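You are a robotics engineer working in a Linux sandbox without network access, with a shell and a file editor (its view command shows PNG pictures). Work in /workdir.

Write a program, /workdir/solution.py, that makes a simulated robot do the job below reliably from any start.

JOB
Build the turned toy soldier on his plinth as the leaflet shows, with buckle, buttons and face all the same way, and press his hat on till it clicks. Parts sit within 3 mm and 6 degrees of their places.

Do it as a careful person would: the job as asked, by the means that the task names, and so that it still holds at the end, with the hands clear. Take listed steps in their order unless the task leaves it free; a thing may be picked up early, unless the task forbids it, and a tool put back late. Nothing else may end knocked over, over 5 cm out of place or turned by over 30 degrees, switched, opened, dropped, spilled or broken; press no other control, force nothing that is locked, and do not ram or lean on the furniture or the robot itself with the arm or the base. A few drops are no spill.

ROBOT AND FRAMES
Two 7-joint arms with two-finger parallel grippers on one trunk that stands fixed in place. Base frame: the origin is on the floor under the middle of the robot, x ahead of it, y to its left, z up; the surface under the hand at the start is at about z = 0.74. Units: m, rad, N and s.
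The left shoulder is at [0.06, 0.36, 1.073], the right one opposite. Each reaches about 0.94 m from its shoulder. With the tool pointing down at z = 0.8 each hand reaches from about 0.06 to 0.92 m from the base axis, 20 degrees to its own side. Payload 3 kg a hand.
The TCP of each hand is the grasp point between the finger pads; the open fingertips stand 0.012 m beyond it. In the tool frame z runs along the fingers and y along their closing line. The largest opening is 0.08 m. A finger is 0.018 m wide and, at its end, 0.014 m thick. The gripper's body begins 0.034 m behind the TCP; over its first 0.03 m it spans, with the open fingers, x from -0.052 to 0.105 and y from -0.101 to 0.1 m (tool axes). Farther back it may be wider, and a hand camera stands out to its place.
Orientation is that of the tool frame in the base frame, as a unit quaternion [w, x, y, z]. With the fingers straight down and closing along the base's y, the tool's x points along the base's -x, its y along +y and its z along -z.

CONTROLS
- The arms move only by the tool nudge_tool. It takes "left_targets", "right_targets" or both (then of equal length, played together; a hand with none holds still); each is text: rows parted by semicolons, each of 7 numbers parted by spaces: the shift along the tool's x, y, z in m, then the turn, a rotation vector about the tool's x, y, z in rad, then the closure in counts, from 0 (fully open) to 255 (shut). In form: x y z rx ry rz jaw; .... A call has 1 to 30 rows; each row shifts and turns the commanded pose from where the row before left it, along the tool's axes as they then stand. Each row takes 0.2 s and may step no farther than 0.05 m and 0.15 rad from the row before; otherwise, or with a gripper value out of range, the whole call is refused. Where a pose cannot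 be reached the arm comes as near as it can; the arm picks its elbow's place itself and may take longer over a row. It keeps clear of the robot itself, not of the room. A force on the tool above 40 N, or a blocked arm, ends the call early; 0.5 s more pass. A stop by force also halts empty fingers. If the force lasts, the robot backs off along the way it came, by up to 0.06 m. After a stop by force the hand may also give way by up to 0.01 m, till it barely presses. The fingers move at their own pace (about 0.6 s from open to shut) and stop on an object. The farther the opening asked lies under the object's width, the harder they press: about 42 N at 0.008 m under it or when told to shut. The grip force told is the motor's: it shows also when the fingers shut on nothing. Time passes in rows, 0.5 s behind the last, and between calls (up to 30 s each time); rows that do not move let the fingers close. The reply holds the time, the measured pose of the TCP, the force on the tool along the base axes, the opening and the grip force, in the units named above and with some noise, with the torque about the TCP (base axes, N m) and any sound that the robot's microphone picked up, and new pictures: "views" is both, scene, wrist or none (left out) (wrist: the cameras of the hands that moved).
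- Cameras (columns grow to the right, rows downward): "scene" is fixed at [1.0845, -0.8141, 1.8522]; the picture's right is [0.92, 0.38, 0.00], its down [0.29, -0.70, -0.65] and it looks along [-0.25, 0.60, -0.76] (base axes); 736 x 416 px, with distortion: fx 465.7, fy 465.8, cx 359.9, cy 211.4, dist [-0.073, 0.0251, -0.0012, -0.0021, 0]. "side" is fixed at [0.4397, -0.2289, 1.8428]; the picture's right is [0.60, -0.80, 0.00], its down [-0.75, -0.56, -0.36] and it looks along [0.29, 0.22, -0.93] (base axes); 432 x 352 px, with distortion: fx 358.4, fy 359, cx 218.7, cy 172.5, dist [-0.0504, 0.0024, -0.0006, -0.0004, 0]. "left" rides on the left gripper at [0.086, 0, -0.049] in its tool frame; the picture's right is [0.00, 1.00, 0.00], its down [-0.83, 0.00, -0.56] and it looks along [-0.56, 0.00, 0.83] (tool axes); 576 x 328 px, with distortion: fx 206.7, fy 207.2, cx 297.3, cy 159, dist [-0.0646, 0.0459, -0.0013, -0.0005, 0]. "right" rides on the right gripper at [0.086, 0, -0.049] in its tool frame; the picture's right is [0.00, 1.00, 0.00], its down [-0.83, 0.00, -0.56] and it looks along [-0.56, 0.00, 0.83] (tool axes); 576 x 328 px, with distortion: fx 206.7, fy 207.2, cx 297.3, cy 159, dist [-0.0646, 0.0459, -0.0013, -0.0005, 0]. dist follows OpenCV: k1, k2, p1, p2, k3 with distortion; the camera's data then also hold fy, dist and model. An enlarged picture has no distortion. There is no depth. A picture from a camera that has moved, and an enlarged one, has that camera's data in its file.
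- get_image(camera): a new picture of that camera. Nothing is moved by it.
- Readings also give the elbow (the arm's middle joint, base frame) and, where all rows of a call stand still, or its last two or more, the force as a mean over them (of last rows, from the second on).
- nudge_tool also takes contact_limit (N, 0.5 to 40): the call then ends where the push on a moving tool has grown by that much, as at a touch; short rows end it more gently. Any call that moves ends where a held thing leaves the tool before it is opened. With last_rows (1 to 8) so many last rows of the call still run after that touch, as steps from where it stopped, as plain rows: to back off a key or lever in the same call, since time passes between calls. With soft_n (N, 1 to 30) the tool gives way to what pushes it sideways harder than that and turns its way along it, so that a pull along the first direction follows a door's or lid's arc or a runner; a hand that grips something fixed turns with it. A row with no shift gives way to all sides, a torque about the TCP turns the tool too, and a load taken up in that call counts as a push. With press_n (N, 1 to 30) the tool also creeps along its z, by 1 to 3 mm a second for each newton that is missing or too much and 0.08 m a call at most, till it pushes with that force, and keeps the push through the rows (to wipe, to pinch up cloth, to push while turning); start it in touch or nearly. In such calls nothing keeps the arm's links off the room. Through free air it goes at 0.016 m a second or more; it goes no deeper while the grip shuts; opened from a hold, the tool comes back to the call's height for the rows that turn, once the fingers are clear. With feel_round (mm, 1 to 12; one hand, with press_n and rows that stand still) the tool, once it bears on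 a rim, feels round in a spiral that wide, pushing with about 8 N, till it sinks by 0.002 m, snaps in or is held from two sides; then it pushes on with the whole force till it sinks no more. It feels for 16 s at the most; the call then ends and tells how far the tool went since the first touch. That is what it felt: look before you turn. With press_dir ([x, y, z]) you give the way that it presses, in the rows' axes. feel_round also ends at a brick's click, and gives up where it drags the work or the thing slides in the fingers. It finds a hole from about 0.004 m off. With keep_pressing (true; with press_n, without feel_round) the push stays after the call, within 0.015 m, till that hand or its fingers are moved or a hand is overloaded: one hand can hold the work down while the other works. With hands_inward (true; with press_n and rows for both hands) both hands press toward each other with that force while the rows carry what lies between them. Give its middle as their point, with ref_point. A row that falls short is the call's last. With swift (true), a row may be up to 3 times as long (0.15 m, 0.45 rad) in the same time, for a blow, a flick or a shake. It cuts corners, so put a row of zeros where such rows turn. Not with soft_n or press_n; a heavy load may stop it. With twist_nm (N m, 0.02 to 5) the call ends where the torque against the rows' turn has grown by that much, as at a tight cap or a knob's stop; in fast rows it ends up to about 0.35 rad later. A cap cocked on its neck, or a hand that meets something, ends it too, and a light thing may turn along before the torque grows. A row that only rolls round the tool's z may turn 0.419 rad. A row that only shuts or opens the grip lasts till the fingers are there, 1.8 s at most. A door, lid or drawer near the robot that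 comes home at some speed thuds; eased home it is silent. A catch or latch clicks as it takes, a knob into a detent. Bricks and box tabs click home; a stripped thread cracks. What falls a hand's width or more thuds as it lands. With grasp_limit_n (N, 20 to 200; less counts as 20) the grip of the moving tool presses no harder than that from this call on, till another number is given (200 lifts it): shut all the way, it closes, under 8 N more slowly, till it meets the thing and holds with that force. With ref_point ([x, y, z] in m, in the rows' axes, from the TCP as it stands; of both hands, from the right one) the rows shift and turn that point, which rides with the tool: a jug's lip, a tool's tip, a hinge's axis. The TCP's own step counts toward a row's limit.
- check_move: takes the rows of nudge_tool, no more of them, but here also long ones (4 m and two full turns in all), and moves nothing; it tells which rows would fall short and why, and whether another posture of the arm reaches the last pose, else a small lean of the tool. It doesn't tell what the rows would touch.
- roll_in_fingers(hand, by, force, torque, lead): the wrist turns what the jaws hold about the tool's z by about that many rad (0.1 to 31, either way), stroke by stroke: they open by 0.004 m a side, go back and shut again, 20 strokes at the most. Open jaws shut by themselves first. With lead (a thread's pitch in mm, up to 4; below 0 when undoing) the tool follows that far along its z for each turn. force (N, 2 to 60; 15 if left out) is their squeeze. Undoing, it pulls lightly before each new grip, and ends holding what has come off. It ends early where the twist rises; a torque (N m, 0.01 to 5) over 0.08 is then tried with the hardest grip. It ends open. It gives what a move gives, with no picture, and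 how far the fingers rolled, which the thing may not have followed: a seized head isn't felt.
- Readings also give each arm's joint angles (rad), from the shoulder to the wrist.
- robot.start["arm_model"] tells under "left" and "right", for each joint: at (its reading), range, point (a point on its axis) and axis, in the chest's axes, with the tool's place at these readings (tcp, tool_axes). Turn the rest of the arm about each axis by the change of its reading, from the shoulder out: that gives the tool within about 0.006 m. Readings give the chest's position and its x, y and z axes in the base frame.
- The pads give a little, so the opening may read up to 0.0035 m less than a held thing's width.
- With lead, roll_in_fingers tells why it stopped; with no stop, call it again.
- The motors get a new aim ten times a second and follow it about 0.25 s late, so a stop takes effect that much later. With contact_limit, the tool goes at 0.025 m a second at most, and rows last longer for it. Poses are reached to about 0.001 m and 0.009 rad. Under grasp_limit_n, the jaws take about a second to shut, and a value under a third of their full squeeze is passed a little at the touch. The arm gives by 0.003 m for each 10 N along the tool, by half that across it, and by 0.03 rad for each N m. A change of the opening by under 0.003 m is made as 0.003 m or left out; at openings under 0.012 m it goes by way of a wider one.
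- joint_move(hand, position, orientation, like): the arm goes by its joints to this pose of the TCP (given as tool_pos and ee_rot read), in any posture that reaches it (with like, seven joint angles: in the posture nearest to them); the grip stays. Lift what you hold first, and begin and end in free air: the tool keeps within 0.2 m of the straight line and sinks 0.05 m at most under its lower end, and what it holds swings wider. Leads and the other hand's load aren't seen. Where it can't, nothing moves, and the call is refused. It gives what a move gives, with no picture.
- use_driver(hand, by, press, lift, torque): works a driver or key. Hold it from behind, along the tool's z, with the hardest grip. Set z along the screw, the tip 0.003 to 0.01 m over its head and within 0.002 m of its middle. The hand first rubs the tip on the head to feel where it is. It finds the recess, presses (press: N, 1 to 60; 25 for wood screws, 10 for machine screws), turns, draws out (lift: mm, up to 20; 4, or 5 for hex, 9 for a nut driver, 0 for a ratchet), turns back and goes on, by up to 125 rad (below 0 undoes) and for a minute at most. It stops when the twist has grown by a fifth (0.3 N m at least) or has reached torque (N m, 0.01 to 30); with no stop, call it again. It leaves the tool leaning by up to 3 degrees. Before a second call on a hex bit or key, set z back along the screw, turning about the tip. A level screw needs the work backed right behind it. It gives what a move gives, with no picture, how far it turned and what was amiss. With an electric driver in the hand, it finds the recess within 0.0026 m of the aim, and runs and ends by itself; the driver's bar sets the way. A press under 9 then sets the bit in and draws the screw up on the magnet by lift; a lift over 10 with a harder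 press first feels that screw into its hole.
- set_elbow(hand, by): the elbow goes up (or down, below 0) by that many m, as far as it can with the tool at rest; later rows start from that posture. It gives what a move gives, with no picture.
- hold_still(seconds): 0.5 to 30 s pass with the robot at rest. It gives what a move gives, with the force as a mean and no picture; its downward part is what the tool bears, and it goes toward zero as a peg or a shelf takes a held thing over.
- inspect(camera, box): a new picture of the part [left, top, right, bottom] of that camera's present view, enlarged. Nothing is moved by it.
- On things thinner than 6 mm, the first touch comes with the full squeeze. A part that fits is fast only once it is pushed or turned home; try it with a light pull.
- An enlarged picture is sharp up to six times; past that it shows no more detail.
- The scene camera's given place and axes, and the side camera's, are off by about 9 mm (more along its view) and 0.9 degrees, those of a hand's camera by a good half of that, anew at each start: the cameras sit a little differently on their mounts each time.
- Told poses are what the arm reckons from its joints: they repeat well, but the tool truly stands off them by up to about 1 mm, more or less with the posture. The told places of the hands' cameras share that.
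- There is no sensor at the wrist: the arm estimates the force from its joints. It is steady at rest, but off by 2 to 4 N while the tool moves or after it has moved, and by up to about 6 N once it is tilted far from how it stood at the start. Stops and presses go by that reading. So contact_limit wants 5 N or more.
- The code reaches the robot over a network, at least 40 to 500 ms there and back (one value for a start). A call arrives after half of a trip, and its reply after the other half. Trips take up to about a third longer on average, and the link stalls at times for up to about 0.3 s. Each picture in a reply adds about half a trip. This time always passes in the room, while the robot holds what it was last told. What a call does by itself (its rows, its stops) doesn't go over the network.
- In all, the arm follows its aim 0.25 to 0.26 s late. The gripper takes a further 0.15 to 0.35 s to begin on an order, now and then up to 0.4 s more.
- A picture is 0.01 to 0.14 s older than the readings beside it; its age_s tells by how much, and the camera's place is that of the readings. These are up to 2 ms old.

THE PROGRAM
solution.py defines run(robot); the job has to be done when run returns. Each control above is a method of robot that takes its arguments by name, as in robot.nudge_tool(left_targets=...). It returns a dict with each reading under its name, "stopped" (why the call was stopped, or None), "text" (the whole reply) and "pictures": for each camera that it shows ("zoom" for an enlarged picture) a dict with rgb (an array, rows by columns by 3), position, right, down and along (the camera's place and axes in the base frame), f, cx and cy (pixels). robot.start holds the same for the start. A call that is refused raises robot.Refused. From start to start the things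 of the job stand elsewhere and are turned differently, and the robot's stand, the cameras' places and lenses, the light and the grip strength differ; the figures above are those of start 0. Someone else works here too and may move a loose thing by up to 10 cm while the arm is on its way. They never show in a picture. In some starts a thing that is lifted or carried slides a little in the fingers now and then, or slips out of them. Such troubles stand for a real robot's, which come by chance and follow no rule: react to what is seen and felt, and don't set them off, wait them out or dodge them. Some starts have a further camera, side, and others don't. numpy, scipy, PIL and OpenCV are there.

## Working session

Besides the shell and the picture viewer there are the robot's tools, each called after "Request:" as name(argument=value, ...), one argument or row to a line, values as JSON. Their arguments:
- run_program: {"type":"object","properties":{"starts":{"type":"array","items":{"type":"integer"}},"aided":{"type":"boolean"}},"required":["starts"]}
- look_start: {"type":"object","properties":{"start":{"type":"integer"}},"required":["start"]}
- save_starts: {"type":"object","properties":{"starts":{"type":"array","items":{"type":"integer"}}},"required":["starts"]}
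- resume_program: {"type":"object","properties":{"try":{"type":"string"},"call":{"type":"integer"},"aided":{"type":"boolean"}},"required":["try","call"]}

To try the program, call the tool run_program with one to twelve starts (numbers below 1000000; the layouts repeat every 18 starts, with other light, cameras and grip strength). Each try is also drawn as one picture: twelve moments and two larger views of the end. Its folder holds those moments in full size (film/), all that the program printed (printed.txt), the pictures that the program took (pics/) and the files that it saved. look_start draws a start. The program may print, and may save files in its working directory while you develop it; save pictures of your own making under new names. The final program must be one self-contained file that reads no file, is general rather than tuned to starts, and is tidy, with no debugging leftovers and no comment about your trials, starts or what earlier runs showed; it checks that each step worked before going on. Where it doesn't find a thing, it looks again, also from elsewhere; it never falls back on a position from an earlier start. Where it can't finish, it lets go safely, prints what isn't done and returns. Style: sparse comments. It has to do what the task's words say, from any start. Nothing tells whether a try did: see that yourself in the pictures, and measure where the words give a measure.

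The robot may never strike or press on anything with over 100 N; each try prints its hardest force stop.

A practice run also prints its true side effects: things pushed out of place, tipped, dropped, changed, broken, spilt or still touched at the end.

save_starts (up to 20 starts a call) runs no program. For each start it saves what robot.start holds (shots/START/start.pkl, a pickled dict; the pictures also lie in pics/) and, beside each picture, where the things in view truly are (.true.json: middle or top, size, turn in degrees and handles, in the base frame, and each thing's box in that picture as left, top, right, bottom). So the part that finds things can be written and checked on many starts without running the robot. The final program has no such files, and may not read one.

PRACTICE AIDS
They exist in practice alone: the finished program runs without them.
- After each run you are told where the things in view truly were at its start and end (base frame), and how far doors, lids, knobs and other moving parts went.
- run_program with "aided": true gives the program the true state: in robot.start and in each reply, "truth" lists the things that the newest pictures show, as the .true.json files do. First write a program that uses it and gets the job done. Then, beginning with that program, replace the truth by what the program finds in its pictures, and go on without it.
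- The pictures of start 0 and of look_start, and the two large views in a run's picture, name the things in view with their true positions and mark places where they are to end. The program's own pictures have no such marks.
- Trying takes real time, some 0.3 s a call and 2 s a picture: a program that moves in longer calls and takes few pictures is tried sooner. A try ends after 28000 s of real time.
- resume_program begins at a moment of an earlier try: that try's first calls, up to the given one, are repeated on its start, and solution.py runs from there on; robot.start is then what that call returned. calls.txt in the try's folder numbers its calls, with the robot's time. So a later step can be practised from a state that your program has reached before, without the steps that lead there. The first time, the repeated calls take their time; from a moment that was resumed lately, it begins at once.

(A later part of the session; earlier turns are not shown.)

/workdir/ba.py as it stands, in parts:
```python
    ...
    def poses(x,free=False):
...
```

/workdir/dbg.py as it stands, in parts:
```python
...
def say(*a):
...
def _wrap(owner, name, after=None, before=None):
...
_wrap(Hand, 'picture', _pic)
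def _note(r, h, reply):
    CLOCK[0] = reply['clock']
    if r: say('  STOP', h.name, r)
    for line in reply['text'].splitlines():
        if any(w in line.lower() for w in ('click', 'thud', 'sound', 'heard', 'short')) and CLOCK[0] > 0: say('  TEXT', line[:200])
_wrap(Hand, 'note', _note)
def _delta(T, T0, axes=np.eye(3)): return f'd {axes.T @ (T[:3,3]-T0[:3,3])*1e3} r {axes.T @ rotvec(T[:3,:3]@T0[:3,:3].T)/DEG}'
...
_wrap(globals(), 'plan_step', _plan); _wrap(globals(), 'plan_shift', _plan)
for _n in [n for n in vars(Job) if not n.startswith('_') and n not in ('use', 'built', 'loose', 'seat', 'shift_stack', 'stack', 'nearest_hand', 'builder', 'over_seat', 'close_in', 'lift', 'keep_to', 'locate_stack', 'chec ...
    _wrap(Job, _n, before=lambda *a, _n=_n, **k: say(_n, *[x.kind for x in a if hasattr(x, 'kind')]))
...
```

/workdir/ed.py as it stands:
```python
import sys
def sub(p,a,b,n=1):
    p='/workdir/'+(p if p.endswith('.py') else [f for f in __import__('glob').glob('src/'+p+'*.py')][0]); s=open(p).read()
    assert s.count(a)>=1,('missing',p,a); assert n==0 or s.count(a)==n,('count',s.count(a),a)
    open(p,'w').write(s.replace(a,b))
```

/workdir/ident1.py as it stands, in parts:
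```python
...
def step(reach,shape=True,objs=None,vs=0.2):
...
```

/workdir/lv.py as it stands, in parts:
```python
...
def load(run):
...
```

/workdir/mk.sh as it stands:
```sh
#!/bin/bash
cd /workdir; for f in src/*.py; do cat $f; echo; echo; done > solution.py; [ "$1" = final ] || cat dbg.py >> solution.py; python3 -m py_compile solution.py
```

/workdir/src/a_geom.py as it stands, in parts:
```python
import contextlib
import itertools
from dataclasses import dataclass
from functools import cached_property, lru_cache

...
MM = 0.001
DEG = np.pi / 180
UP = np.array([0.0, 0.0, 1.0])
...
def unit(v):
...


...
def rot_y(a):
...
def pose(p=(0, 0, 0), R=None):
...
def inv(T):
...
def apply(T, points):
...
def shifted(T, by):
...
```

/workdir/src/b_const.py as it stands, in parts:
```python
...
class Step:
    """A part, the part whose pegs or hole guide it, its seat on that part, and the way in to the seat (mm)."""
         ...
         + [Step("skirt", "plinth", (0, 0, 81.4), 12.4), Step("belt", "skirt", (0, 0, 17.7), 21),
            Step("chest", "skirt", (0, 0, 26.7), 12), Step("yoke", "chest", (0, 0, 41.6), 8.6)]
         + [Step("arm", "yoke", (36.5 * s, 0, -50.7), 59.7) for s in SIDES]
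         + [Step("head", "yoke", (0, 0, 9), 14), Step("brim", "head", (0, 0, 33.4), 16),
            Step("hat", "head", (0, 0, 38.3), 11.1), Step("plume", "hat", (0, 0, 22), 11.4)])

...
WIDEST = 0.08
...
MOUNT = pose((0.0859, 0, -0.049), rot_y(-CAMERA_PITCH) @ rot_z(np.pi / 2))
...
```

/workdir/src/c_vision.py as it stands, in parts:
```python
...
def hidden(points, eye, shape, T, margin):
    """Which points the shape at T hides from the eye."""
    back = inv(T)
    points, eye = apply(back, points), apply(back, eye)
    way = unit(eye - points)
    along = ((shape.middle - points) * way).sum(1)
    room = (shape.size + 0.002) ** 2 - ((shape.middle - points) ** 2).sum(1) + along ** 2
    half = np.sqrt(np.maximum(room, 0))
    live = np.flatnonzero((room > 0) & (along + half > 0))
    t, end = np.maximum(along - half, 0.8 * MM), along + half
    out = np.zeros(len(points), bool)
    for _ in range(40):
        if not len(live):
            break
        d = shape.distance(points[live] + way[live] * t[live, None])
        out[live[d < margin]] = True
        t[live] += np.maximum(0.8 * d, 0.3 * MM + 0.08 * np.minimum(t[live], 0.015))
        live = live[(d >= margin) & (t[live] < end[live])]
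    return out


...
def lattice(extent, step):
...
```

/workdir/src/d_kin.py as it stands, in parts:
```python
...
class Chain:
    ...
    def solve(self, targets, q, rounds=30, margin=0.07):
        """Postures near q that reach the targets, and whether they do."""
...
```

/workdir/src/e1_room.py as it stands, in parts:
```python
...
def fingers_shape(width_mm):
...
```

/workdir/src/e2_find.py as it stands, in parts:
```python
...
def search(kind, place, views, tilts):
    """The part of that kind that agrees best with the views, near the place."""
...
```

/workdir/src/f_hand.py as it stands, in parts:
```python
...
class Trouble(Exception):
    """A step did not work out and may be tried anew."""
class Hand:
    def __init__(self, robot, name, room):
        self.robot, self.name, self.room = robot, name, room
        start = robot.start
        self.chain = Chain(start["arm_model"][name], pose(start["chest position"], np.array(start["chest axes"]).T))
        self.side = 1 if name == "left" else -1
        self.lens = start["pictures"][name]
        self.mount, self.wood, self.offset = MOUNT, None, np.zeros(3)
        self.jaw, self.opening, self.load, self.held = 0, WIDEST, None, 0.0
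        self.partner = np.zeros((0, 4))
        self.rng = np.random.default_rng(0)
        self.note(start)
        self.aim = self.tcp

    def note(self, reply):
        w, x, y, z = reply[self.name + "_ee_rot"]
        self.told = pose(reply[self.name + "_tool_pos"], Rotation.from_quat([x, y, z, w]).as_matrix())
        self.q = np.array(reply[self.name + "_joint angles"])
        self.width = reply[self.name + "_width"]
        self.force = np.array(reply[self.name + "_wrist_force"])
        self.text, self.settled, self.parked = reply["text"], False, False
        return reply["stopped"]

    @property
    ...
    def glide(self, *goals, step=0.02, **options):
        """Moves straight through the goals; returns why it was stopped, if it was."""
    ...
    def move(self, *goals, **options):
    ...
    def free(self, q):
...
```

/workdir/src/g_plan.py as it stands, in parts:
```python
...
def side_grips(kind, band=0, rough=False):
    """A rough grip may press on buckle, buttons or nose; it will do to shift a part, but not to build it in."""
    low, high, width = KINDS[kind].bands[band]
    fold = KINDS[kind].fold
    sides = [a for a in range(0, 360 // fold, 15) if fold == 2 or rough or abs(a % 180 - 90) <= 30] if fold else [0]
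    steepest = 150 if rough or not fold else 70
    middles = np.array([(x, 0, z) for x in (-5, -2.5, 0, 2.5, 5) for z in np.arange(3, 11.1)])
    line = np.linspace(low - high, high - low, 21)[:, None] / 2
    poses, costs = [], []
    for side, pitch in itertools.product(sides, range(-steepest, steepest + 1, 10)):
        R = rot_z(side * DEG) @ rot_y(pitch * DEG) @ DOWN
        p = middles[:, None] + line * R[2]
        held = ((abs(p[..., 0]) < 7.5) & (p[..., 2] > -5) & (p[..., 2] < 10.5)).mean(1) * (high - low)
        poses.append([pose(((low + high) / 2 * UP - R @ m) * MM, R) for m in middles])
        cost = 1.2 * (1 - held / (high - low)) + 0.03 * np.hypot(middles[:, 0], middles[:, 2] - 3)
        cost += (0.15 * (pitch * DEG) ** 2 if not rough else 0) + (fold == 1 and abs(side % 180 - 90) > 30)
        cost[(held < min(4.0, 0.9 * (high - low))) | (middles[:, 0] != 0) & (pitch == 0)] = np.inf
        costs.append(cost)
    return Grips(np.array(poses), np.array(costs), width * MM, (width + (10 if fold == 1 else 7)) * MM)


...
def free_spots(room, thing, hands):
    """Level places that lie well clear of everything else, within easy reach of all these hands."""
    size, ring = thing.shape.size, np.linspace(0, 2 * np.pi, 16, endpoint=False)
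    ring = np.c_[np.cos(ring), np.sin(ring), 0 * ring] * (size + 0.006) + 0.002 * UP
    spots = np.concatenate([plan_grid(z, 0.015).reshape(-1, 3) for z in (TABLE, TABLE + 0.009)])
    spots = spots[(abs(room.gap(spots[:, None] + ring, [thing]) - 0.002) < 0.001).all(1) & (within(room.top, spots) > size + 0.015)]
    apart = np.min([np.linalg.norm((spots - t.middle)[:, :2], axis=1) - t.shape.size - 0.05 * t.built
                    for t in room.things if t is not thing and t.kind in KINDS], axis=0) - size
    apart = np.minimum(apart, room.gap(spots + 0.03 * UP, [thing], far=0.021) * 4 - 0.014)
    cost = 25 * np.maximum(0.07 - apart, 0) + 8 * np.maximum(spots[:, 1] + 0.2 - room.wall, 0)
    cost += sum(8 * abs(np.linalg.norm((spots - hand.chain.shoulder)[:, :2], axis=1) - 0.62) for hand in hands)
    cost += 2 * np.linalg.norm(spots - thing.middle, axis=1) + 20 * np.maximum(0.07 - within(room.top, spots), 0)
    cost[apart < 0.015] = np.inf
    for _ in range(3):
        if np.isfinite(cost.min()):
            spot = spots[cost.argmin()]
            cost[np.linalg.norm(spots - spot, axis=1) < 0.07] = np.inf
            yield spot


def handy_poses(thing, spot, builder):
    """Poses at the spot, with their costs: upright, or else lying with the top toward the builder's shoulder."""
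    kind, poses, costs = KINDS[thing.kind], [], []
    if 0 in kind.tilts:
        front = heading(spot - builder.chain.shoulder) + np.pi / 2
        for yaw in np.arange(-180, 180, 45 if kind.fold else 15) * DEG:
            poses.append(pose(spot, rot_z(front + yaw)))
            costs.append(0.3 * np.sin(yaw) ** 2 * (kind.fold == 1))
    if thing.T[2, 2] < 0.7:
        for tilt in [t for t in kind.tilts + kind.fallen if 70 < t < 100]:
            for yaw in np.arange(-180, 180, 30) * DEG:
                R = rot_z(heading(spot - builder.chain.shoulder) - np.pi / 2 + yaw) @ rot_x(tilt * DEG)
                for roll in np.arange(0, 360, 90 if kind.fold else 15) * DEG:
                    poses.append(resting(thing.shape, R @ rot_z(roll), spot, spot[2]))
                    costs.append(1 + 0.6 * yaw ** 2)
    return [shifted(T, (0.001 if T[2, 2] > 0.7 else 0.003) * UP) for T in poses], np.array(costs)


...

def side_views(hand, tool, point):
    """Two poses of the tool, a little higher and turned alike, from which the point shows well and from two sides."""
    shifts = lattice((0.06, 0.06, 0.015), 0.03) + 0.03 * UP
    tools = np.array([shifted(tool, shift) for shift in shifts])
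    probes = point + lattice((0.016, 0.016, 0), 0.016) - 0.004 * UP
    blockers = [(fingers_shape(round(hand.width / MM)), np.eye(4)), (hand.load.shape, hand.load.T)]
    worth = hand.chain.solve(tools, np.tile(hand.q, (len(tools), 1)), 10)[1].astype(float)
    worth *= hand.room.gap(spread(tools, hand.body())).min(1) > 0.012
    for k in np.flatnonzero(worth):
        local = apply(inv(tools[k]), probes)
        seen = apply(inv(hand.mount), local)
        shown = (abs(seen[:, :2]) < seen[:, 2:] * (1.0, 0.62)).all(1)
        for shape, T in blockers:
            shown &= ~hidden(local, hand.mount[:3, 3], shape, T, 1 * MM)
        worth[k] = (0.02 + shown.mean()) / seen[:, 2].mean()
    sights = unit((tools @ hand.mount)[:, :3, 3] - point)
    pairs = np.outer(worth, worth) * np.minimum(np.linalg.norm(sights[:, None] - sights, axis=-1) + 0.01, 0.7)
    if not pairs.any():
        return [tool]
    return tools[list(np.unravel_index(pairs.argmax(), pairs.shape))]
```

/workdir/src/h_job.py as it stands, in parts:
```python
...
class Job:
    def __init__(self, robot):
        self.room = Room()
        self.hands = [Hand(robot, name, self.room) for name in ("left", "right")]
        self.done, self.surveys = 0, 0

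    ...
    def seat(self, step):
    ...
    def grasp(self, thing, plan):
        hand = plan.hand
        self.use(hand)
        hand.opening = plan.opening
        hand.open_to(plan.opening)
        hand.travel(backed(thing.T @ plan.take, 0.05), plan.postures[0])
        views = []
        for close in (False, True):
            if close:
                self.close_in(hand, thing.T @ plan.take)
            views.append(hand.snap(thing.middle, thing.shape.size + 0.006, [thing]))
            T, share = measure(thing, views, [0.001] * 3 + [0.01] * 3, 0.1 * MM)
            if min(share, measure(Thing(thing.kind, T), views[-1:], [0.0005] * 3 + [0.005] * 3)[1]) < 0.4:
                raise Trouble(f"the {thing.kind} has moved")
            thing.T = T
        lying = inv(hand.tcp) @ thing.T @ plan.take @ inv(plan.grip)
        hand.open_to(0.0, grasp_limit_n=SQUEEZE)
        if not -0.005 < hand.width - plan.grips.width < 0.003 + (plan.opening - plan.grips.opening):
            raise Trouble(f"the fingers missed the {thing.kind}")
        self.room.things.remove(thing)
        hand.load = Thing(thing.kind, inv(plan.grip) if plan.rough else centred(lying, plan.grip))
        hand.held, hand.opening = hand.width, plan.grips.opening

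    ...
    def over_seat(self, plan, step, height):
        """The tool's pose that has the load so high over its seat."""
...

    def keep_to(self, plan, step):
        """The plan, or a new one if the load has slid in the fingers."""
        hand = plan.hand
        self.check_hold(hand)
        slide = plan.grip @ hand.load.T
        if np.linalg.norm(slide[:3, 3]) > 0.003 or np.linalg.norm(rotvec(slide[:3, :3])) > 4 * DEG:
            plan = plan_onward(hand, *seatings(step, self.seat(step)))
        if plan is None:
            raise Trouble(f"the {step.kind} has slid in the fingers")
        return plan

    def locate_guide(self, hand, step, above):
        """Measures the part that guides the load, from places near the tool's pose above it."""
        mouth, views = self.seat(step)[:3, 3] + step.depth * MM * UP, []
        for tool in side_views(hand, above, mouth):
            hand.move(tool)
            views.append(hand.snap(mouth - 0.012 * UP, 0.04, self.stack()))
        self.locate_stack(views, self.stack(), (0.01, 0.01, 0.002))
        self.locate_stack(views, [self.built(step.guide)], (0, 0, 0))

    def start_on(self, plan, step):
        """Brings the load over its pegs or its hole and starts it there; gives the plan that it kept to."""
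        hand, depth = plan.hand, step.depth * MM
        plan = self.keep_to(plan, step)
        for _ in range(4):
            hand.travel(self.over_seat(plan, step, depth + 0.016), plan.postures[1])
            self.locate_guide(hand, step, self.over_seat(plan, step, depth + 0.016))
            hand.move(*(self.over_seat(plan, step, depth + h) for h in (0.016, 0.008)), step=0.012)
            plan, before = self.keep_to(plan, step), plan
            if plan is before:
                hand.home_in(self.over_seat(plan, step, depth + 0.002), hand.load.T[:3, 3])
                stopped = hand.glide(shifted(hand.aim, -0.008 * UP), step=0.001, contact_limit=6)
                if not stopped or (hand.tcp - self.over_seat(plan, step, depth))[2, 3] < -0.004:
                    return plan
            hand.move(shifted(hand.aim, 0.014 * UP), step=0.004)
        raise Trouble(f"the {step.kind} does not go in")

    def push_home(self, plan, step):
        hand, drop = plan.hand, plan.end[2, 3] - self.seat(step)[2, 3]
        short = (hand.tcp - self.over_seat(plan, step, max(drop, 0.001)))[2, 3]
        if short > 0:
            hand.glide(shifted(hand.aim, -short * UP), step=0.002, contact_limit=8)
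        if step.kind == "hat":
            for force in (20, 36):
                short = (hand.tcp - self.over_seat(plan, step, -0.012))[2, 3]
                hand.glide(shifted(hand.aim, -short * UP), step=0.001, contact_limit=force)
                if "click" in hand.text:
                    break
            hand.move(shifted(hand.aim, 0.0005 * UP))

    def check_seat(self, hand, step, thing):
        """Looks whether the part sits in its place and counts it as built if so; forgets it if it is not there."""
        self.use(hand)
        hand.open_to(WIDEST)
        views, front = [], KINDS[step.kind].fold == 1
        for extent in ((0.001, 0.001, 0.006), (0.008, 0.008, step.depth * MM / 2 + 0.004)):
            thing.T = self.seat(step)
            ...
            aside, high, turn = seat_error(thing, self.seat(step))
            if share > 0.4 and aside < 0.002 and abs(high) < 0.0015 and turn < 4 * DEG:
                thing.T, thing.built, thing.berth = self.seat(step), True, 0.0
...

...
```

```bash
cd /workdir; python3 - <<'E'
from ed import sub
sub('c_','t, end = np.maximum(along - half, 0.8 * MM), along + half\n','t, end = np.maximum(along - half, 0.8 * MM), np.minimum(along + half, np.linalg.norm(eye - points, axis=1))\n')
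sub('c_','''    live = np.flatnonzero((room > 0) & (along + half > 0))
''','')
sub('c_','''    out = np.zeros(len(points), bool)
    for _ in range(40):''','''    live, out = np.flatnonzero((room > 0) & (t < end)), np.zeros(len(points), bool)
    for _ in range(40):''')
sub('b_','(0, 0, 26.7), 12), Step("yoke", "chest", (0, 0, 41.6), 8.6)]','(0, 0, 27.1), 11.6), Step("yoke", "chest", (0, 0, 41.8), 8.4)]')
sub('b_','''(0, 0, 9), 14), Step("brim", "head", (0, 0, 33.4), 16),
            Step("hat", "head", (0, 0, 38.3), 11.1)''','''(0, 0, 9.6), 13.4), Step("brim", "head", (0, 0, 33.7), 15.7),
            Step("hat", "head", (0, 0, 39.3), 10.1)''')
sub('g_','''        cost += (0.15 * (pitch * DEG) ** 2 if not rough else 0) + (fold == 1 and abs(side % 180 - 90) > 30)
''','''        cost += fold == 1 and abs(side % 180 - 90) > 30
        if not rough:
            _, down, along = apply(inv(poses[-1][0] @ MOUNT), -0.03 * UP)
            cost += 0.15 * (pitch * DEG) ** 2 + 4 * max(np.arctan2(-down, along) - 0.45, 0)
''')
s=open('src/g_plan.py').read()
s=s[:s.index('def side_views')]+'''def side_views(hand, tool, point):
    """Two poses of the tool, near the given one and turned alike, from which the point shows well and from two sides."""
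    probes = point + lattice((0.016, 0.016, 0), 0.016) - 0.004 * UP
    blockers = [(fingers_shape(round(hand.width / MM)), np.eye(4)), (hand.load.shape, hand.load.T)]
    best = (0.0, [tool])
    for pitch in (0, 20, -20, 40, -40):
        tools = np.array([shifted(tool @ pose(R=rot_y(pitch * DEG)), shift + 0.03 * UP)
                          for shift in lattice((0.06, 0.06, 0.015), 0.03)])
        q, reached = hand.chain.solve(tools, np.tile(hand.q, (len(tools), 1)), 12)
        worth = 1.0 * (reached & hand.free(q) & hand.free((q + hand.q) / 2))
        for k in np.flatnonzero(worth):
            local = apply(inv(tools[k]), probes)
            seen = apply(inv(hand.mount), local)
            shown = (abs(seen[:, :2]) < seen[:, 2:] * (1.0, 0.62)).all(1)
            for shape, T in blockers:
                shown &= ~hidden(local, hand.mount[:3, 3], shape, T, 1 * MM)
            worth[k] = shown.mean() * 0.15 / np.linalg.norm(seen, axis=1).mean()
        sights = unit((tools @ hand.mount)[:, :3, 3] - point)
        pairs = np.outer(worth, worth) * np.minimum(np.linalg.norm(sights[:, None] - sights, axis=-1) + 0.01, 0.7)
        best = max(best, (pairs.max(), tools[list(np.unravel_index(pairs.argmax(), pairs.shape))]), key=lambda b: b[0])
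        if best[0] > 0.15:
            break
    return best[1]
'''
open('src/g_plan.py','w').write(s)
sub('h_','''        for tool in side_views(hand, above, mouth):
            hand.move(tool)
''','''        for tool in side_views(hand, above, mouth):
            hand.move(*[shifted(above, 0.03 * UP)] * len(views), tool)
''')
sub('h_','''                stopped = hand.glide(shifted(hand.aim, -0.008 * UP), step=0.001, contact_limit=6)
                if not stopped or (hand.tcp - self.over_seat(plan, step, depth))[2, 3] < -0.004:
                    return plan
''','''                for _ in range(3):
                    if not self.lower(plan, step, depth - 0.006, 0.001, 6) or self.height(plan, step) < depth - 0.004:
                        return plan
''')
sub('h_','''        hand, drop = plan.hand, plan.end[2, 3] - self.seat(step)[2, 3]
        short = (hand.tcp - self.over_seat(plan, step, max(drop, 0.001)))[2, 3]
        if short > 0:
            hand.glide(shifted(hand.aim, -short * UP), step=0.002, contact_limit=8)
        if step.kind == "hat":
            for force in (20, 36):
                short = (hand.tcp - self.over_seat(plan, step, -0.012))[2, 3]
                hand.glide(shifted(hand.aim, -short * UP), step=0.001, contact_limit=force)
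                if "click" in hand.text:
                    break
            hand.move(shifted(hand.aim, 0.0005 * UP))
''','''        hand, drop = plan.hand, max(plan.end[2, 3] - self.seat(step)[2, 3], 0.0008)
        for _ in range(3):
            if self.height(plan, step) < drop + 0.0008 or not self.lower(plan, step, drop, 0.002, 8):
                break
        if step.kind == "hat":
            for force in (16, 26, 36):
                if not hand.snapped:
                    self.lower(plan, step, -0.013, 0.001, force)
            self.clicked |= hand.snapped
            hand.move(shifted(hand.tcp, 0.0003 * UP), step=0.002)
''')
sub('h_','''    def keep_to(self, plan, step):''','''    def height(self, plan, step):
        return (plan.hand.tcp - self.over_seat(plan, step, 0.0))[2, 3]

    def lower(self, plan, step, height, stride, force):
        """Lowers the load to that height over its seat; tells whether it met something on the way."""
        hand = plan.hand
        goal = shifted(hand.aim, (height - self.height(plan, step)) * UP)
        stopped = hand.glide(goal, step=stride, contact_limit=force)
        return bool(stopped)

    def keep_to(self, plan, step):''')
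sub('h_','self.done, self.surveys = 0, 0','self.done, self.surveys, self.clicked = 0, 0, False')
sub('h_','hand.held, hand.opening = hand.width, plan.grips.opening','hand.held, hand.opening, hand.snapped = hand.width, plan.grips.opening, False')
sub('h_','aside < 0.002 and abs(high) < 0.0015 and turn < 4 * DEG:','aside < 0.0025 and abs(high) < 0.0018 and turn < 4 * DEG and (self.clicked or step.kind != "hat"):')
sub('f_','''        self.text, self.settled, self.parked = reply["text"], False, False
        return reply["stopped"]
''','''        self.settled, self.parked = False, False
        self.snapped |= bool(re.search(r"heard:.*(snap|click)", reply["text"]))
        if self.load and "left the tool" in (reply["stopped"] or ""):
            self.load = None
            raise Trouble("the part has slipped out of the fingers")
        return reply["stopped"]
''')
sub('f_','self.jaw, self.opening, self.load, self.held = 0, WIDEST, None, 0.0','self.jaw, self.opening, self.load, self.held, self.snapped = 0, WIDEST, None, 0.0, False')
sub('a_','import itertools\n','import itertools\nimport re\n')
sub('g_','    if thing.T[2, 2] < 0.7:\n        for tilt in','    if thing.T[2, 2] < 0.7 or not poses:\n        for tilt in')
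sub('dbg.py',"""def _note(r, h, reply):
    CLOCK[0] = reply['clock']
    if r: say('  STOP', h.name, r)""","""def _note(h, reply):
    CLOCK[0] = reply['clock']; r = reply['stopped']
    if r: say('  STOP', h.name, r[:90])""")
sub('dbg.py',"_wrap(Hand, 'note', _note)","_wrap(Hand, 'note', before=_note)")
sub('dbg.py',"'check_hold')","'check_hold', 'height', 'lower')")
E
cat > sm.sh <<'E'
#!/bin/bash
# summary of runs
for d in runs/$1_start*; do echo "== $d $(tail -1 $d/printed.txt)"; grep "TEXT\|STOP\|TROUBLE\|ONWARD\|Error\|PLAN.*\(None\|True\|cost [2-9]\)" $d/log.txt | sed 's/stopped in row//; s/(left hand)//; s/(right hand)//; s/: the force on the tool changed.*/ touch/; s/toolz.*//' | cut -c1-100 | tr -s ' ' | tr '\n' '|'; echo; done
E
chmod +x sm.sh; ./mk.sh
```

```text
(no output)
```

Request:
run_program(
  starts=[1,3,4,6,7,8,9,10],
)

```text
start 1: the program ran to its end; ended at 1603 s after 965 calls; force stops 0; side effects: none; picture: runs/017_start1/film.png
truly, at the start (base frame, m): dowelled plinth middle [0.744, -0.025, 0.787], turned -84.0 degrees; boot middle [0.582, 0.156, 0.762], turned -99.0 degrees; trouser leg middle [0.736, 0.334, 0.766], turned 140.0 degrees; boot middle [0.644, 0.244, 0.762], turned -95.0 degrees; trouser leg middle [0.671, 0.41, 0.751], turned 178.0 degrees; coat skirt middle [0.72, 0.191, 0.768], turned -83.0 degrees; belt middle [0.83, 0.404, 0.744], turned -110.0 degrees; buttoned chest middle [0.91, 0.269, 0.765], turned -32.0 degrees; shoulder yoke middle [0.743, 0.262, 0.76], turned 5.0 degrees; arm middle [0.92, -0.285, 0.748], turned -138.0 degrees; arm middle [0.942, -0.425, 0.748], turned -169.0 degrees; painted head middle [0.647, -0.251, 0.774], turned -57.0 degrees; hat brim middle [0.665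, -0.393, 0.759], turned -90.0 degrees; plume middle [0.818, -0.466, 0.759], turned 93.0 degrees; tall hat middle [0.761, -0.429, 0.766], turned -41.0 degrees; soldier body board middle [0.721, 0.261, 0.744], turned -95.0 degrees
truly, at the end (base frame, m): dowelled plinth middle [0.744, -0.025, 0.787], turned -85.0 degrees; boot middle [0.745, -0.038, 0.775], turned -171.0 degrees; trouser leg middle [0.745, -0.038, 0.805], turned 148.0 degrees; boot middle [0.742, -0.011, 0.775], turned 74.0 degrees; trouser leg middle [0.742, -0.011, 0.805], turned -35.0 degrees; coat skirt middle [0.744, -0.024, 0.841], turned -85.0 degrees; belt middle [0.744, -0.025, 0.844], turned -86.0 degrees; buttoned chest middle [0.744, -0.024, 0.874], turned -86.0 degrees; shoulder yoke middle [0.744, -0.024, 0.902], turned 95.0 degrees; arm middle [0.741, 0.012, 0.876], turned 27.0 degrees; arm middle [0.747, -0.061, 0.876], turned -44.0 degrees; painted head middle [0.744, -0.024, 0.925], turned -87.0 degrees; hat brim middle [0.744, -0.024, 0.936], turned -101.0 degrees; plume middle [0.911, 0.162, 0.747], turned 163.0 degrees; tall hat middle [0.744, -0.024, 0.956], turned 4.0 degrees
Looking again: no plume is to be seen
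Looking again: no way to take the plume
Looking again: no way to take the plume
Looking again: no way to take the plume
Looking again: no way to take the plume
Not built in: plume
done 13 clock 1602 real 2248 cpu 199 views 228

start 3: the program ran to its end; ended at 1333 s after 941 calls; force stops 0; side effects: none; picture: runs/017_start3/film.png
truly, at the start (base frame, m): dowelled plinth middle [0.732, -0.019, 0.787], turned -50.0 degrees; boot middle [0.606, 0.31, 0.762], turned -165.0 degrees; trouser leg middle [0.846, 0.258, 0.766], turned 65.0 degrees; boot middle [0.59, 0.39, 0.751], turned -98.0 degrees; trouser leg middle [0.864, 0.418, 0.751], turned -15.0 degrees; coat skirt middle [0.593, 0.1, 0.759], turned -123.0 degrees; belt middle [0.743, 0.396, 0.753], turned 110.0 degrees; buttoned chest middle [0.79, 0.163, 0.774], turned 57.0 degrees; shoulder yoke middle [0.8, 0.332, 0.76], turned -104.0 degrees; arm middle [0.869, -0.293, 0.757], turned 6.0 degrees; arm middle [0.904, -0.195, 0.748], turned -156.0 degrees; painted head middle [0.574, -0.361, 0.765], turned -40.0 degrees; hat brim middle [0.665, -0.393, 0.759], turned -90.0 degrees; plume middle [0.789, -0.321, 0.768], turned 169.0 degrees; tall hat middle [0.843, -0.426, 0.766], turned 23.0 degrees; soldier body board middle [0.73, 0.295, 0.744], turned -106.0 degrees
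truly, at the end (base frame, m): dowelled plinth middle [0.73, -0.018, 0.787], turned -50.0 degrees; boot middle [0.739, -0.029, 0.775], turned -109.0 degrees; trouser leg middle [0.739, -0.029, 0.805], turned 94.0 degrees; boot middle [0.722, -0.007, 0.775], turned 77.0 degrees; trouser leg middle [0.721, -0.008, 0.805], turned 64.0 degrees; coat skirt middle [0.73, -0.018, 0.841], turned 129.0 degrees; belt middle [0.73, -0.018, 0.844], turned -51.0 degrees; buttoned chest middle [0.73, -0.018, 0.874], turned -51.0 degrees; shoulder yoke middle [0.73, -0.019, 0.902], turned -51.0 degrees; arm middle [0.707, 0.009, 0.876], turned 25.0 degrees; arm middle [0.753, -0.047, 0.876], turned 51.0 degrees; painted head middle [0.729, -0.019, 0.925], turned -51.0 degrees; hat brim middle [0.729, -0.019, 0.936], turned -64.0 degrees; plume middle [0.796, -0.315, 0.756], turned 136.0 degrees; tall hat middle [0.729, -0.019, 0.956], turned 47.0 degrees
Looking again: stopped in row 2 (right hand): the force on the tool changed by as much as was asked; the commanded pose now lies on the row's line, as far along as the tool got
Looking again: stopped in row 3 (right hand): the force on the tool changed by as much as was asked; the commanded pose now lies on the row's line, as far along as the tool got
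Looking again: stopped in row 1 (right hand): the force on the tool changed by as much as was asked; the commanded pose now lies on the row's line, as far along as the tool got
Looking again: stopped in row 3 (right hand): the force on the tool changed by as much as was asked; the commanded pose now lies on the row's line, as far along as the tool got
Looking again: stopped in row 3 (right hand): the force on the tool changed by as much as was asked; the commanded pose now lies on the row's line, as far along as the tool got
Looking again: stopped in row 1 (right hand): the force on the tool changed by as much as was asked; the commanded pose now lies on the row's line, as far along as the tool got
Not built in: plume
done 13 clock 1333 real 1876 cpu 180 views 226

start 4: the program ran to its end; ended at 1283 s after 857 calls; force stops 0; side effects: none; picture: runs/017_start4/film.png
truly, at the start (base frame, m): dowelled plinth middle [0.728, 0.097, 0.787], turned 162.0 degrees; boot middle [0.698, 0.25, 0.762], turned 119.0 degrees; trouser leg middle [0.617, 0.378, 0.766], turned -5.0 degrees; boot middle [0.651, 0.527, 0.753], turned 110.0 degrees; trouser leg middle [0.622, 0.498, 0.751], turned -177.0 degrees; coat skirt middle [0.584, 0.246, 0.765], turned 151.0 degrees; belt middle [0.736, 0.402, 0.753], turned -4.0 degrees; buttoned chest middle [0.827, 0.229, 0.774], turned -37.0 degrees; shoulder yoke middle [0.818, 0.503, 0.757], turned 116.0 degrees; arm middle [0.874, -0.159, 0.757], turned 171.0 degrees; arm middle [0.854, -0.061, 0.754], turned 156.0 degrees; painted head middle [0.61, -0.365, 0.765], turned 139.0 degrees; hat brim middle [0.665, -0.293, 0.759], turned -90.0 degrees; plume middle [0.723, -0.387, 0.747], turned 117.0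 degrees; tall hat middle [0.828, -0.33, 0.766], turned -81.0 degrees; soldier head board middle [0.74, -0.208, 0.758], turned -90.0 degrees
truly, at the end (base frame, m): dowelled plinth middle [0.726, 0.098, 0.787], turned 162.0 degrees; boot middle [0.739, 0.093, 0.775], turned 140.0 degrees; trouser leg middle [0.739, 0.094, 0.805], turned -56.0 degrees; boot middle [0.714, 0.102, 0.775], turned -71.0 degrees; trouser leg middle [0.714, 0.102, 0.805], turned -176.0 degrees; coat skirt middle [0.727, 0.097, 0.841], turned 161.0 degrees; belt middle [0.727, 0.097, 0.844], turned -21.0 degrees; buttoned chest middle [0.727, 0.097, 0.874], turned -19.0 degrees; shoulder yoke middle [0.727, 0.097, 0.902], turned 159.0 degrees; arm middle [0.693, 0.11, 0.876], turned 129.0 degrees; arm middle [0.761, 0.084, 0.876], turned -149.0 degrees; painted head middle [0.727, 0.096, 0.925], turned -21.0 degrees; hat brim middle [0.727, 0.096, 0.936], turned -29.0 degrees; plume middle [0.727, 0.096, 0.98], turned 59.0 degrees; tall hat middle [0.727, 0.096, 0.956], turned 44.0 degrees
Looking again: the boot is not where it was
Looking again: the part has slipped out of the fingers
done 14 clock 1282 real 1951 cpu 180 views 196

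start 6: the program ran to its end; ended at 1250 s after 850 calls; force stops 1, the hardest at 40 N; side effects: none; picture: runs/017_start6/film.png
truly, at the start (base frame, m): dowelled plinth middle [0.73, -0.081, 0.787], turned 126.0 degrees; boot middle [0.577, 0.147, 0.751], turned 94.0 degrees; trouser leg middle [0.774, 0.28, 0.766], turned 35.0 degrees; boot middle [0.645, 0.356, 0.753], turned -74.0 degrees; trouser leg middle [0.859, 0.244, 0.766], turned 1.0 degrees; coat skirt middle [0.652, 0.083, 0.768], turned -60.0 degrees; belt middle [0.743, 0.359, 0.744], turned 114.0 degrees; buttoned chest middle [0.862, 0.057, 0.77], turned -111.0 degrees; shoulder yoke middle [0.869, 0.341, 0.758], turned 94.0 degrees; arm middle [0.785, -0.256, 0.758], turned -150.0 degrees; arm middle [0.873, -0.246, 0.758], turned -178.0 degrees; painted head middle [0.686, -0.314, 0.774], turned -88.0 degrees; hat brim middle [0.683, -0.437, 0.759], turned -86.0 degrees; plume middle [0.709, -0.511, 0.759], turned -72.0 degrees; tall hat middle [0.755, -0.395, 0.766], turned 136.0 degrees; soldier body board middle [0.74, 0.203, 0.744], turned -90.0 degrees
truly, at the end (base frame, m): dowelled plinth middle [0.73, -0.08, 0.787], turned 126.0 degrees; boot middle [0.738, -0.091, 0.775], turned -2.0 degrees; trouser leg middle [0.738, -0.091, 0.805], turned -17.0 degrees; boot middle [0.722, -0.069, 0.775], turned 117.0 degrees; trouser leg middle [0.722, -0.069, 0.805], turned -107.0 degrees; coat skirt middle [0.73, -0.08, 0.841], turned -54.0 degrees; belt middle [0.729, -0.08, 0.844], turned -54.0 degrees; buttoned chest middle [0.73, -0.08, 0.874], turned -54.0 degrees; shoulder yoke middle [0.731, -0.081, 0.902], turned 126.0 degrees; arm middle [0.709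, -0.052, 0.876], turned -1.0 degrees; arm middle [0.753, -0.11, 0.876], turned -169.0 degrees; painted head middle [0.731, -0.08, 0.925], turned -54.0 degrees; hat brim middle [0.731, -0.08, 0.936], turned -19.0 degrees; plume middle [0.731, -0.08, 0.98], turned -52.0 degrees; tall hat middle [0.731, -0.08, 0.956], turned 159.0 degrees
Looking again: the leg is not where it was
Looking again: move refused: it found no way there; nothing moved
Looking again: stopped (right hand): the force on the tool passed its limit at 40 N (the readings are from after the stop); the commanded pose is now the measured one
done 14 clock 1250 real 1834 cpu 184 views 206

start 7: the program ran to its end; ended at 1458 s after 854 calls; force stops 0; side effects: none; picture: runs/017_start7/film.png
truly, at the start (base frame, m): dowelled plinth middle [0.672, -0.037, 0.787], turned -156.0 degrees; boot middle [0.575, 0.382, 0.753], turned 3.0 degrees; trouser leg middle [0.644, 0.297, 0.766], turned -121.0 degrees; boot middle [0.757, 0.414, 0.751], turned 167.0 degrees; trouser leg middle [0.752, 0.309, 0.766], turned -108.0 degrees; coat skirt middle [0.607, 0.217, 0.767], turned -168.0 degrees; belt middle [0.682, 0.396, 0.752], turned -82.0 degrees; buttoned chest middle [0.85, 0.11, 0.771], turned -140.0 degrees; shoulder yoke middle [0.863, 0.301, 0.76], turned -178.0 degrees; arm middle [0.908, -0.303, 0.748], turned 140.0 degrees; arm middle [0.828, -0.185, 0.757], turned -71.0 degrees; painted head middle [0.609, -0.226, 0.774], turned -123.0 degrees; hat brim middle [0.665, -0.393, 0.759], turned -90.0 degrees; plume middle [0.801, -0.461, 0.759], turned 161.0 degrees; tall hat middle [0.778, -0.362, 0.766], turned 97.0 degrees; soldier head board middle [0.74, -0.308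, 0.758], turned -90.0 degrees
truly, at the end (base frame, m): dowelled plinth middle [0.67, -0.036, 0.787], turned -156.0 degrees; boot middle [0.658, -0.041, 0.775], turned -160.0 degrees; trouser leg middle [0.658, -0.041, 0.805], turned -123.0 degrees; boot middle [0.683, -0.03, 0.775], turned 46.0 degrees; trouser leg middle [0.683, -0.03, 0.805], turned -163.0 degrees; coat skirt middle [0.67, -0.036, 0.841], turned 24.0 degrees; belt middle [0.67, -0.035, 0.844], turned -156.0 degrees; buttoned chest middle [0.67, -0.036, 0.874], turned -157.0 degrees; shoulder yoke middle [0.67, -0.036, 0.902], turned -156.0 degrees; arm middle [0.703, -0.021, 0.876], turned 23.0 degrees; arm middle [0.636, -0.05, 0.876], turned -21.0 degrees; painted head middle [0.669, -0.036, 0.925], turned -155.0 degrees; hat brim middle [0.669, -0.036, 0.936], turned -58.0 degrees; plume middle [0.669, -0.035, 0.98], turned -174.0 degrees; tall hat middle [0.669, -0.036, 0.956], turned 158.0 degrees
Looking again: the arm does not sit in the fingers as it should
done 14 clock 1458 real 2151 cpu 175 views 183

start 8: the program ran to its end; ended at 1324 s after 906 calls; force stops 0; side effects: none; picture: runs/017_start8/film.png
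truly, at the start (base frame, m): dowelled plinth middle [0.646, 0.037, 0.787], turned 161.0 degrees; boot middle [0.567, 0.331, 0.753], turned 170.0 degrees; trouser leg middle [0.627, 0.475, 0.757], turned 178.0 degrees; boot middle [0.78, 0.455, 0.751], turned -178.0 degrees; trouser leg middle [0.747, 0.453, 0.751], turned -2.0 degrees; coat skirt middle [0.758, 0.189, 0.768], turned 19.0 degrees; belt middle [0.646, 0.313, 0.753], turned 140.0 degrees; buttoned chest middle [0.857, 0.16, 0.772], turned 67.0 degrees; shoulder yoke middle [0.865, 0.413, 0.76], turned -177.0 degrees; arm middle [0.882, -0.217, 0.754], turned 105.0 degrees; arm middle [0.887, -0.35, 0.756], turned -57.0 degrees; painted head middle [0.675, -0.189, 0.774], turned -170.0 degrees; hat brim middle [0.684, -0.38, 0.759], turned -78.0 degrees; plume middle [0.73, -0.268, 0.768], turned -149.0 degrees; tall hat middle [0.654, -0.312, 0.766], turned 7.0 degrees; soldier body board middle [0.761, 0.301, 0.744], turned -93.0 degrees
truly, at the end (base frame, m): dowelled plinth middle [0.648, 0.038, 0.787], turned 163.0 degrees; boot middle [0.661, 0.034, 0.775], turned -131.0 degrees; trouser leg middle [0.635, 0.042, 0.805], turned 125.0 degrees; boot middle [0.635, 0.042, 0.775], turned 80.0 degrees; trouser leg middle [0.661, 0.034, 0.805], turned 19.0 degrees; coat skirt middle [0.648, 0.038, 0.841], turned -19.0 degrees; belt middle [0.648, 0.038, 0.844], turned -19.0 degrees; buttoned chest middle [0.648, 0.038, 0.874], turned -19.0 degrees; shoulder yoke middle [0.648, 0.039, 0.902], turned 161.0 degrees; arm middle [0.613, 0.05, 0.876], turned 56.0 degrees; arm middle [0.682, 0.026, 0.876], turned -129.0 degrees; painted head middle [0.647, 0.038, 0.925], turned -20.0 degrees; hat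 brim middle [0.647, 0.038, 0.936], turned -58.0 degrees; plume middle [0.73, -0.268, 0.768], turned -149.0 degrees; tall hat middle [0.647, 0.038, 0.956], turned 61.0 degrees
Looking again: the plinth is not where it was
Looking again: the hat has moved
Looking again: the hat has moved
Looking again: the hat has moved
Looking again: the hat has moved
Looking again: the hat has moved
Not built in: hat, plume
done 12 clock 1323 real 1942 cpu 181 views 223

start 9: the program ran to its end; ended at 1793 s after 1067 calls; force stops 0; side effects: none; picture: runs/017_start9/film.png
truly, at the start (base frame, m): dowelled plinth middle [0.76, 0.068, 0.787], turned -28.0 degrees; boot middle [0.578, 0.413, 0.753], turned 68.0 degrees; trouser leg middle [0.632, 0.453, 0.766], turned -15.0 degrees; boot middle [0.714, 0.383, 0.762], turned 45.0 degrees; trouser leg middle [0.787, 0.507, 0.757], turned -113.0 degrees; coat skirt middle [0.75, 0.245, 0.768], turned 139.0 degrees; belt middle [0.648, 0.375, 0.753], turned 113.0 degrees; buttoned chest middle [0.863, 0.234, 0.774], turned 139.0 degrees; shoulder yoke middle [0.866, 0.388, 0.76], turned -59.0 degrees; arm middle [0.925, -0.215, 0.748], turned -160.0 degrees; arm middle [0.788, -0.072, 0.748], turned -72.0 degrees; painted head middle [0.633, -0.274, 0.774], turned 122.0 degrees; hat brim middle [0.661, -0.341, 0.759], turned -81.0 degrees; plume middle [0.737, -0.349, 0.768], turned -150.0 degrees; tall hat middle [0.745, -0.249, 0.766], turned 54.0 degrees; soldier head board middle [0.721, -0.245, 0.758], turned -81.0 degrees
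truly, at the end (base frame, m): dowelled plinth middle [0.759, 0.071, 0.787], turned -29.0 degrees; boot middle [0.747, 0.077, 0.775], turned -93.0 degrees; trouser leg middle [0.771, 0.064, 0.805], turned -41.0 degrees; boot middle [0.771, 0.064, 0.775], turned 106.0 degrees; trouser leg middle [0.748, 0.077, 0.805], turned 24.0 degrees; coat skirt middle [0.759, 0.071, 0.841], turned 152.0 degrees; belt middle [0.759, 0.071, 0.844], turned -28.0 degrees; buttoned chest middle [0.759, 0.071, 0.874], turned -29.0 degrees; shoulder yoke middle [0.759, 0.071, 0.902], turned -31.0 degrees; arm middle [0.727, 0.089, 0.876], turned 78.0 degrees; arm middle [0.79, 0.052, 0.876], turned -27.0 degrees; painted head middle [0.759, 0.071, 0.925], turned -30.0 degrees; hat brim middle [0.758, 0.07, 0.936], turned -40.0 degrees; plume middle [0.758, 0.071, 0.98], turned -72.0 degrees; tall hat middle [0.759, 0.071, 0.956], turned 70.0 degrees
Looking again: the part has slipped out of the fingers
Looking again: the part has slipped out of the fingers
Looking again: the part has slipped out of the fingers
Looking again: the chest is not where it was
Looking again: the part has slipped out of the fingers
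done 14 clock 1792 real 2712 cpu 387 views 258

start 10: the program ran to its end; ended at 1450 s after 914 calls; force stops 0; side effects: none; picture: runs/017_start10/film.png
truly, at the start (base frame, m): dowelled plinth middle [0.746, -0.128, 0.787], turned -30.0 degrees; boot middle [0.572, 0.048, 0.753], turned 124.0 degrees; trouser leg middle [0.618, 0.226, 0.766], turned 74.0 degrees; boot middle [0.798, 0.322, 0.753], turned -86.0 degrees; trouser leg middle [0.714, 0.303, 0.757], turned -109.0 degrees; coat skirt middle [0.651, 0.095, 0.768], turned 91.0 degrees; belt middle [0.713, 0.222, 0.753], turned -94.0 degrees; buttoned chest middle [0.881, 0.033, 0.772], turned 56.0 degrees; shoulder yoke middle [0.831, 0.177, 0.76], turned 72.0 degrees; arm middle [0.919, -0.393, 0.753], turned -82.0 degrees; arm middle [0.9, -0.5, 0.749], turned 178.0 degrees; painted head middle [0.58, -0.34, 0.765], turned -172.0 degrees; hat brim middle [0.674, -0.513, 0.759], turned -91.0 degrees; plume middle [0.702, -0.417, 0.768], turned -10.0 degrees; tall hat middle [0.747, -0.574, 0.763], turned 161.0 degrees; soldier head board middle [0.751, -0.429, 0.758], turned -91.0 degrees
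truly, at the end (base frame, m): dowelled plinth middle [0.747, -0.128, 0.787], turned -32.0 degrees; boot middle [0.758, -0.135, 0.775], turned -64.0 degrees; trouser leg middle [0.759, -0.135, 0.805], turned 43.0 degrees; boot middle [0.736, -0.121, 0.775], turned 145.0 degrees; trouser leg middle [0.736, -0.121, 0.805], turned 145.0 degrees; coat skirt middle [0.748, -0.128, 0.841], turned 148.0 degrees; belt middle [0.748, -0.128, 0.844], turned -32.0 degrees; buttoned chest middle [0.748, -0.128, 0.874], turned -32.0 degrees; shoulder yoke middle [0.748, -0.128, 0.902], turned -32.0 degrees; arm middle [0.919, -0.393, 0.753], turned -82.0 degrees; arm middle [0.9, -0.5, 0.749], turned 178.0 degrees; painted head middle [0.58, -0.34, 0.765], turned -172.0 degrees; hat brim middle [0.674, -0.513, 0.759], turned -91.0 degrees; plume middle [0.702, -0.417, 0.768], turned -10.0 degrees; tall hat middle [0.747, -0.574, 0.763], turned 161.0 degrees
Looking again: move refused: it found no way there; nothing moved
Looking again: move refused: it found no way there; nothing moved
Looking again: the yoke does not sit in the fingers as it should
Looking again: the arm has moved
Looking again: the arm has moved
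Looking again: the arm has moved
Looking again: the arm has moved
Looking again: the arm has moved
Looking again: the arm has moved
Not built in: arm, arm, head, brim, hat, plume
done 8 clock 1450 real 1909 cpu 202 views 244
```

```bash
cd /workdir; ./sm.sh 017
```

```text
== runs/017_start1 done 13 clock 1602 real 2248 cpu 199 views 228
 495.5 PLAN left belt None| 495.5 PLAN right belt None| 495.5 PLAN left belt cost 2.16 rough True w 49 open 59 | 802.3 PLAN right arm None| 802.3 PLAN right arm cost 2.15 rough True w 21 open 44 | 854.4 PLAN right arm None| 854.4 PLAN right arm cost 4.32 rough True w 72 open 80 |1268.9 TEXT heard: snap|1313.6 ONWARD (np.float64(0.09346480772725951), array([745.7, -24.4, 962.9]))|1335.4 STOP right 9 touch|1337.3 STOP right 6 touch|1339.4 STOP right 6 touch|1358.1 STOP right 9 touch|1360.2 STOP right 5 touch|1365.2 TEXT heard: thud, thud|1380.3 TROUBLE no plume is to be seen|1427.5 PLAN left plume None|1427.5 PLAN right plume None|1427.5 PLAN left plume None|1427.5 TROUBLE no way to take the plume|1481.6 PLAN left plume None|1481.6 PLAN right plume None|1481.6 PLAN left plume None|1481.6 TROUBLE no way to take the plume|1536.2 PLAN left plume None|1536.2 PLAN right plume None|1536.2 PLAN left plume None|1536.2 TROUBLE no way to take the plume|1592.1 PLAN left plume None|1592.1 PLAN right plume None|1592.1 PLAN left plume None|1592.1 TROUBLE no way to take the plume|
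== runs/017_start10 done 8 clock 1450 real 1909 cpu 202 views 244
 92.5 PLAN left boot None| 151.3 STOP right 8 touch| 152.9 STOP right 5 touch| 406.5 PLAN left skirt None| 495.8 PLAN left belt None| 495.8 PLAN right belt None| 495.8 PLAN left belt cost 1.23 rough True w 49 open 59 | 553.7 PLAN left belt None| 694.0 TROUBLE move refused: it found no way there; nothing moved| 695.4 ONWARD (np.float64(0.16976876405093763), array([665., 90., 750.]))| 708.0 STOP left 8 touch| 801.1 TROUBLE move refused: it found no way there; nothing moved| 802.5 ONWARD (np.float64(0.049381386859118345), array([590., -15., 741.]))| 975.2 TROUBLE the yoke does not sit in the fingers as it should| 980.9 ONWARD (np.float64(0.023780219695256993), array([680., 105., 750.]))|1132.1 TROUBLE the arm has moved|1194.7 TROUBLE the arm has moved|1254.0 TROUBLE the arm has moved|1315.5 TROUBLE the arm has moved|1378.2 TROUBLE the arm has moved|1438.8 TROUBLE the arm has moved|
== runs/017_start3 done 13 clock 1333 real 1876 cpu 180 views 226
 651.6 PLAN right arm None| 651.6 PLAN right arm cost 2.46 rough True w 13 open 66 |1032.1 STOP right 15 touch|1032.1 TEXT heard: snap|1064.2 STOP right 2 touch|1064.2 TROUBLE 2 touch|1120.1 STOP right 3 touch|1120.1 TROUBLE 3 touch|1170.0 STOP right 1 touch|1170.0 TROUBLE 1 touch|1220.2 STOP right 3 touch|1220.2 TROUBLE 3 touch|1276.5 STOP right 3 touch|1276.5 TROUBLE 3 touch|1325.3 STOP right 1 touch|1325.3 TROUBLE 1 touch|
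== runs/017_start4 done 14 clock 1282 real 1951 cpu 180 views 196
 156.1 TROUBLE the boot is not where it was| 654.7 ONWARD (np.float64(0.046916862357152304), array([726.4, 97.1, 891.7]))| 700.3 PLAN right arm None| 700.3 PLAN left arm None| 700.3 PLAN right arm cost 1.74 rough True w 13 open 20 | 814.7 PLAN right arm None| 814.7 PLAN left arm None| 814.7 PLAN right arm cost 3.14 rough True w 72 open 80 |1112.5 STOP right stopped : the held thing left the tool; the commanded pose is now the measured|1112.5 TROUBLE the part has slipped out of the fingers|1198.1 STOP right 15 touch|1198.1 TEXT heard: snap|
== runs/017_start6 done 14 clock 1250 real 1834 cpu 184 views 206
 87.5 PLAN left boot cost 2.11 rough False w 24 open 31 | 246.0 TROUBLE the leg is not where it was| 725.5 TROUBLE move refused: it found no way there; nothing moved| 726.7 ONWARD (np.float64(1.0567535452745112), array([ 652.4, -645.6, 748.4]))| 776.1 STOP right stopped : the force on the tool passed its limit at 40 N (the readings are fro| 776.1 TROUBLE stopped : the force on the tool passed its limit at 40 N (the readings are from after| 817.9 PLAN right arm None| 817.9 PLAN right arm cost 2.20 rough True w 21 open 28 |1180.4 STOP right 12 touch|1180.4 TEXT heard: snap|
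== runs/017_start7 done 14 clock 1458 real 2151 cpu 175 views 183
 239.7 ONWARD (np.float64(0.3634335502010124), array([683.3, -31.4, 762.2]))| 534.7 PLAN left belt None| 534.7 PLAN left belt cost 2.12 rough True w 49 open 59 | 858.9 TROUBLE the arm does not sit in the fingers as it should|1004.2 PLAN right arm None|1004.2 PLAN right arm cost 4.74 rough True w 13 open 26 |1276.0 ONWARD (np.float64(0.04218201824049543), array([670.9, -35.6, 935.2]))|1374.6 STOP right 13 touch|1374.6 TEXT heard: snap|
== runs/017_start8 done 12 clock 1323 real 1942 cpu 181 views 223
 164.4 PLAN left boot None| 164.4 PLAN left boot cost 2.70 rough True w 26 open 34 | 254.3 STOP left 7 touch| 706.6 PLAN right arm None| 706.6 PLAN right arm cost 1.79 rough True w 21 open 28 | 763.1 PLAN right arm None| 763.1 PLAN right arm cost 1.81 rough True w 13 open 20 |1148.3 STOP right 15 touch|1148.3 TEXT heard: snap|1158.6 TROUBLE the plinth is not where it was|1189.3 TROUBLE the hat has moved|1219.0 TROUBLE the hat has moved|1250.2 TROUBLE the hat has moved|1287.4 TROUBLE the hat has moved|1319.2 TROUBLE the hat has moved|
== runs/017_start9 done 14 clock 1792 real 2712 cpu 387 views 258
 325.9 STOP left stopped : the held thing left the tool; the commanded pose is now the measured | 325.9 TROUBLE the part has slipped out of the fingers| 635.9 STOP left stopped : the held thing left the tool; the commanded pose is now the measured | 635.9 TROUBLE the part has slipped out of the fingers| 723.1 PLAN left chest None| 723.1 PLAN left chest cost 2.23 rough True w 52 open 62 | 793.4 PLAN left chest None| 793.4 PLAN left chest cost 1.28 rough True w 52 open 62 | 903.0 STOP left stopped : the held thing left the tool; the commanded pose is now the measured | 903.0 TROUBLE the part has slipped out of the fingers|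 967.4 TROUBLE the chest is not where it was|1189.1 PLAN right arm cost 2.11 rough False w 21 open 28 |1189.1 PLAN left arm None|1280.4 PLAN right arm None|1280.4 PLAN left arm None|1280.4 PLAN right arm cost 4.03 rough True w 72 open 80 |1446.2 STOP right stopped : the held thing left the tool; the commanded pose is now the measured|1446.2 TROUBLE the part has slipped out of the fingers|1619.0 ONWARD (np.float64(0.048356274742037034), array([759.3, 71.4, 934.9]))|1708.2 STOP right 15 touch|1708.2 TEXT heard: snap|
```

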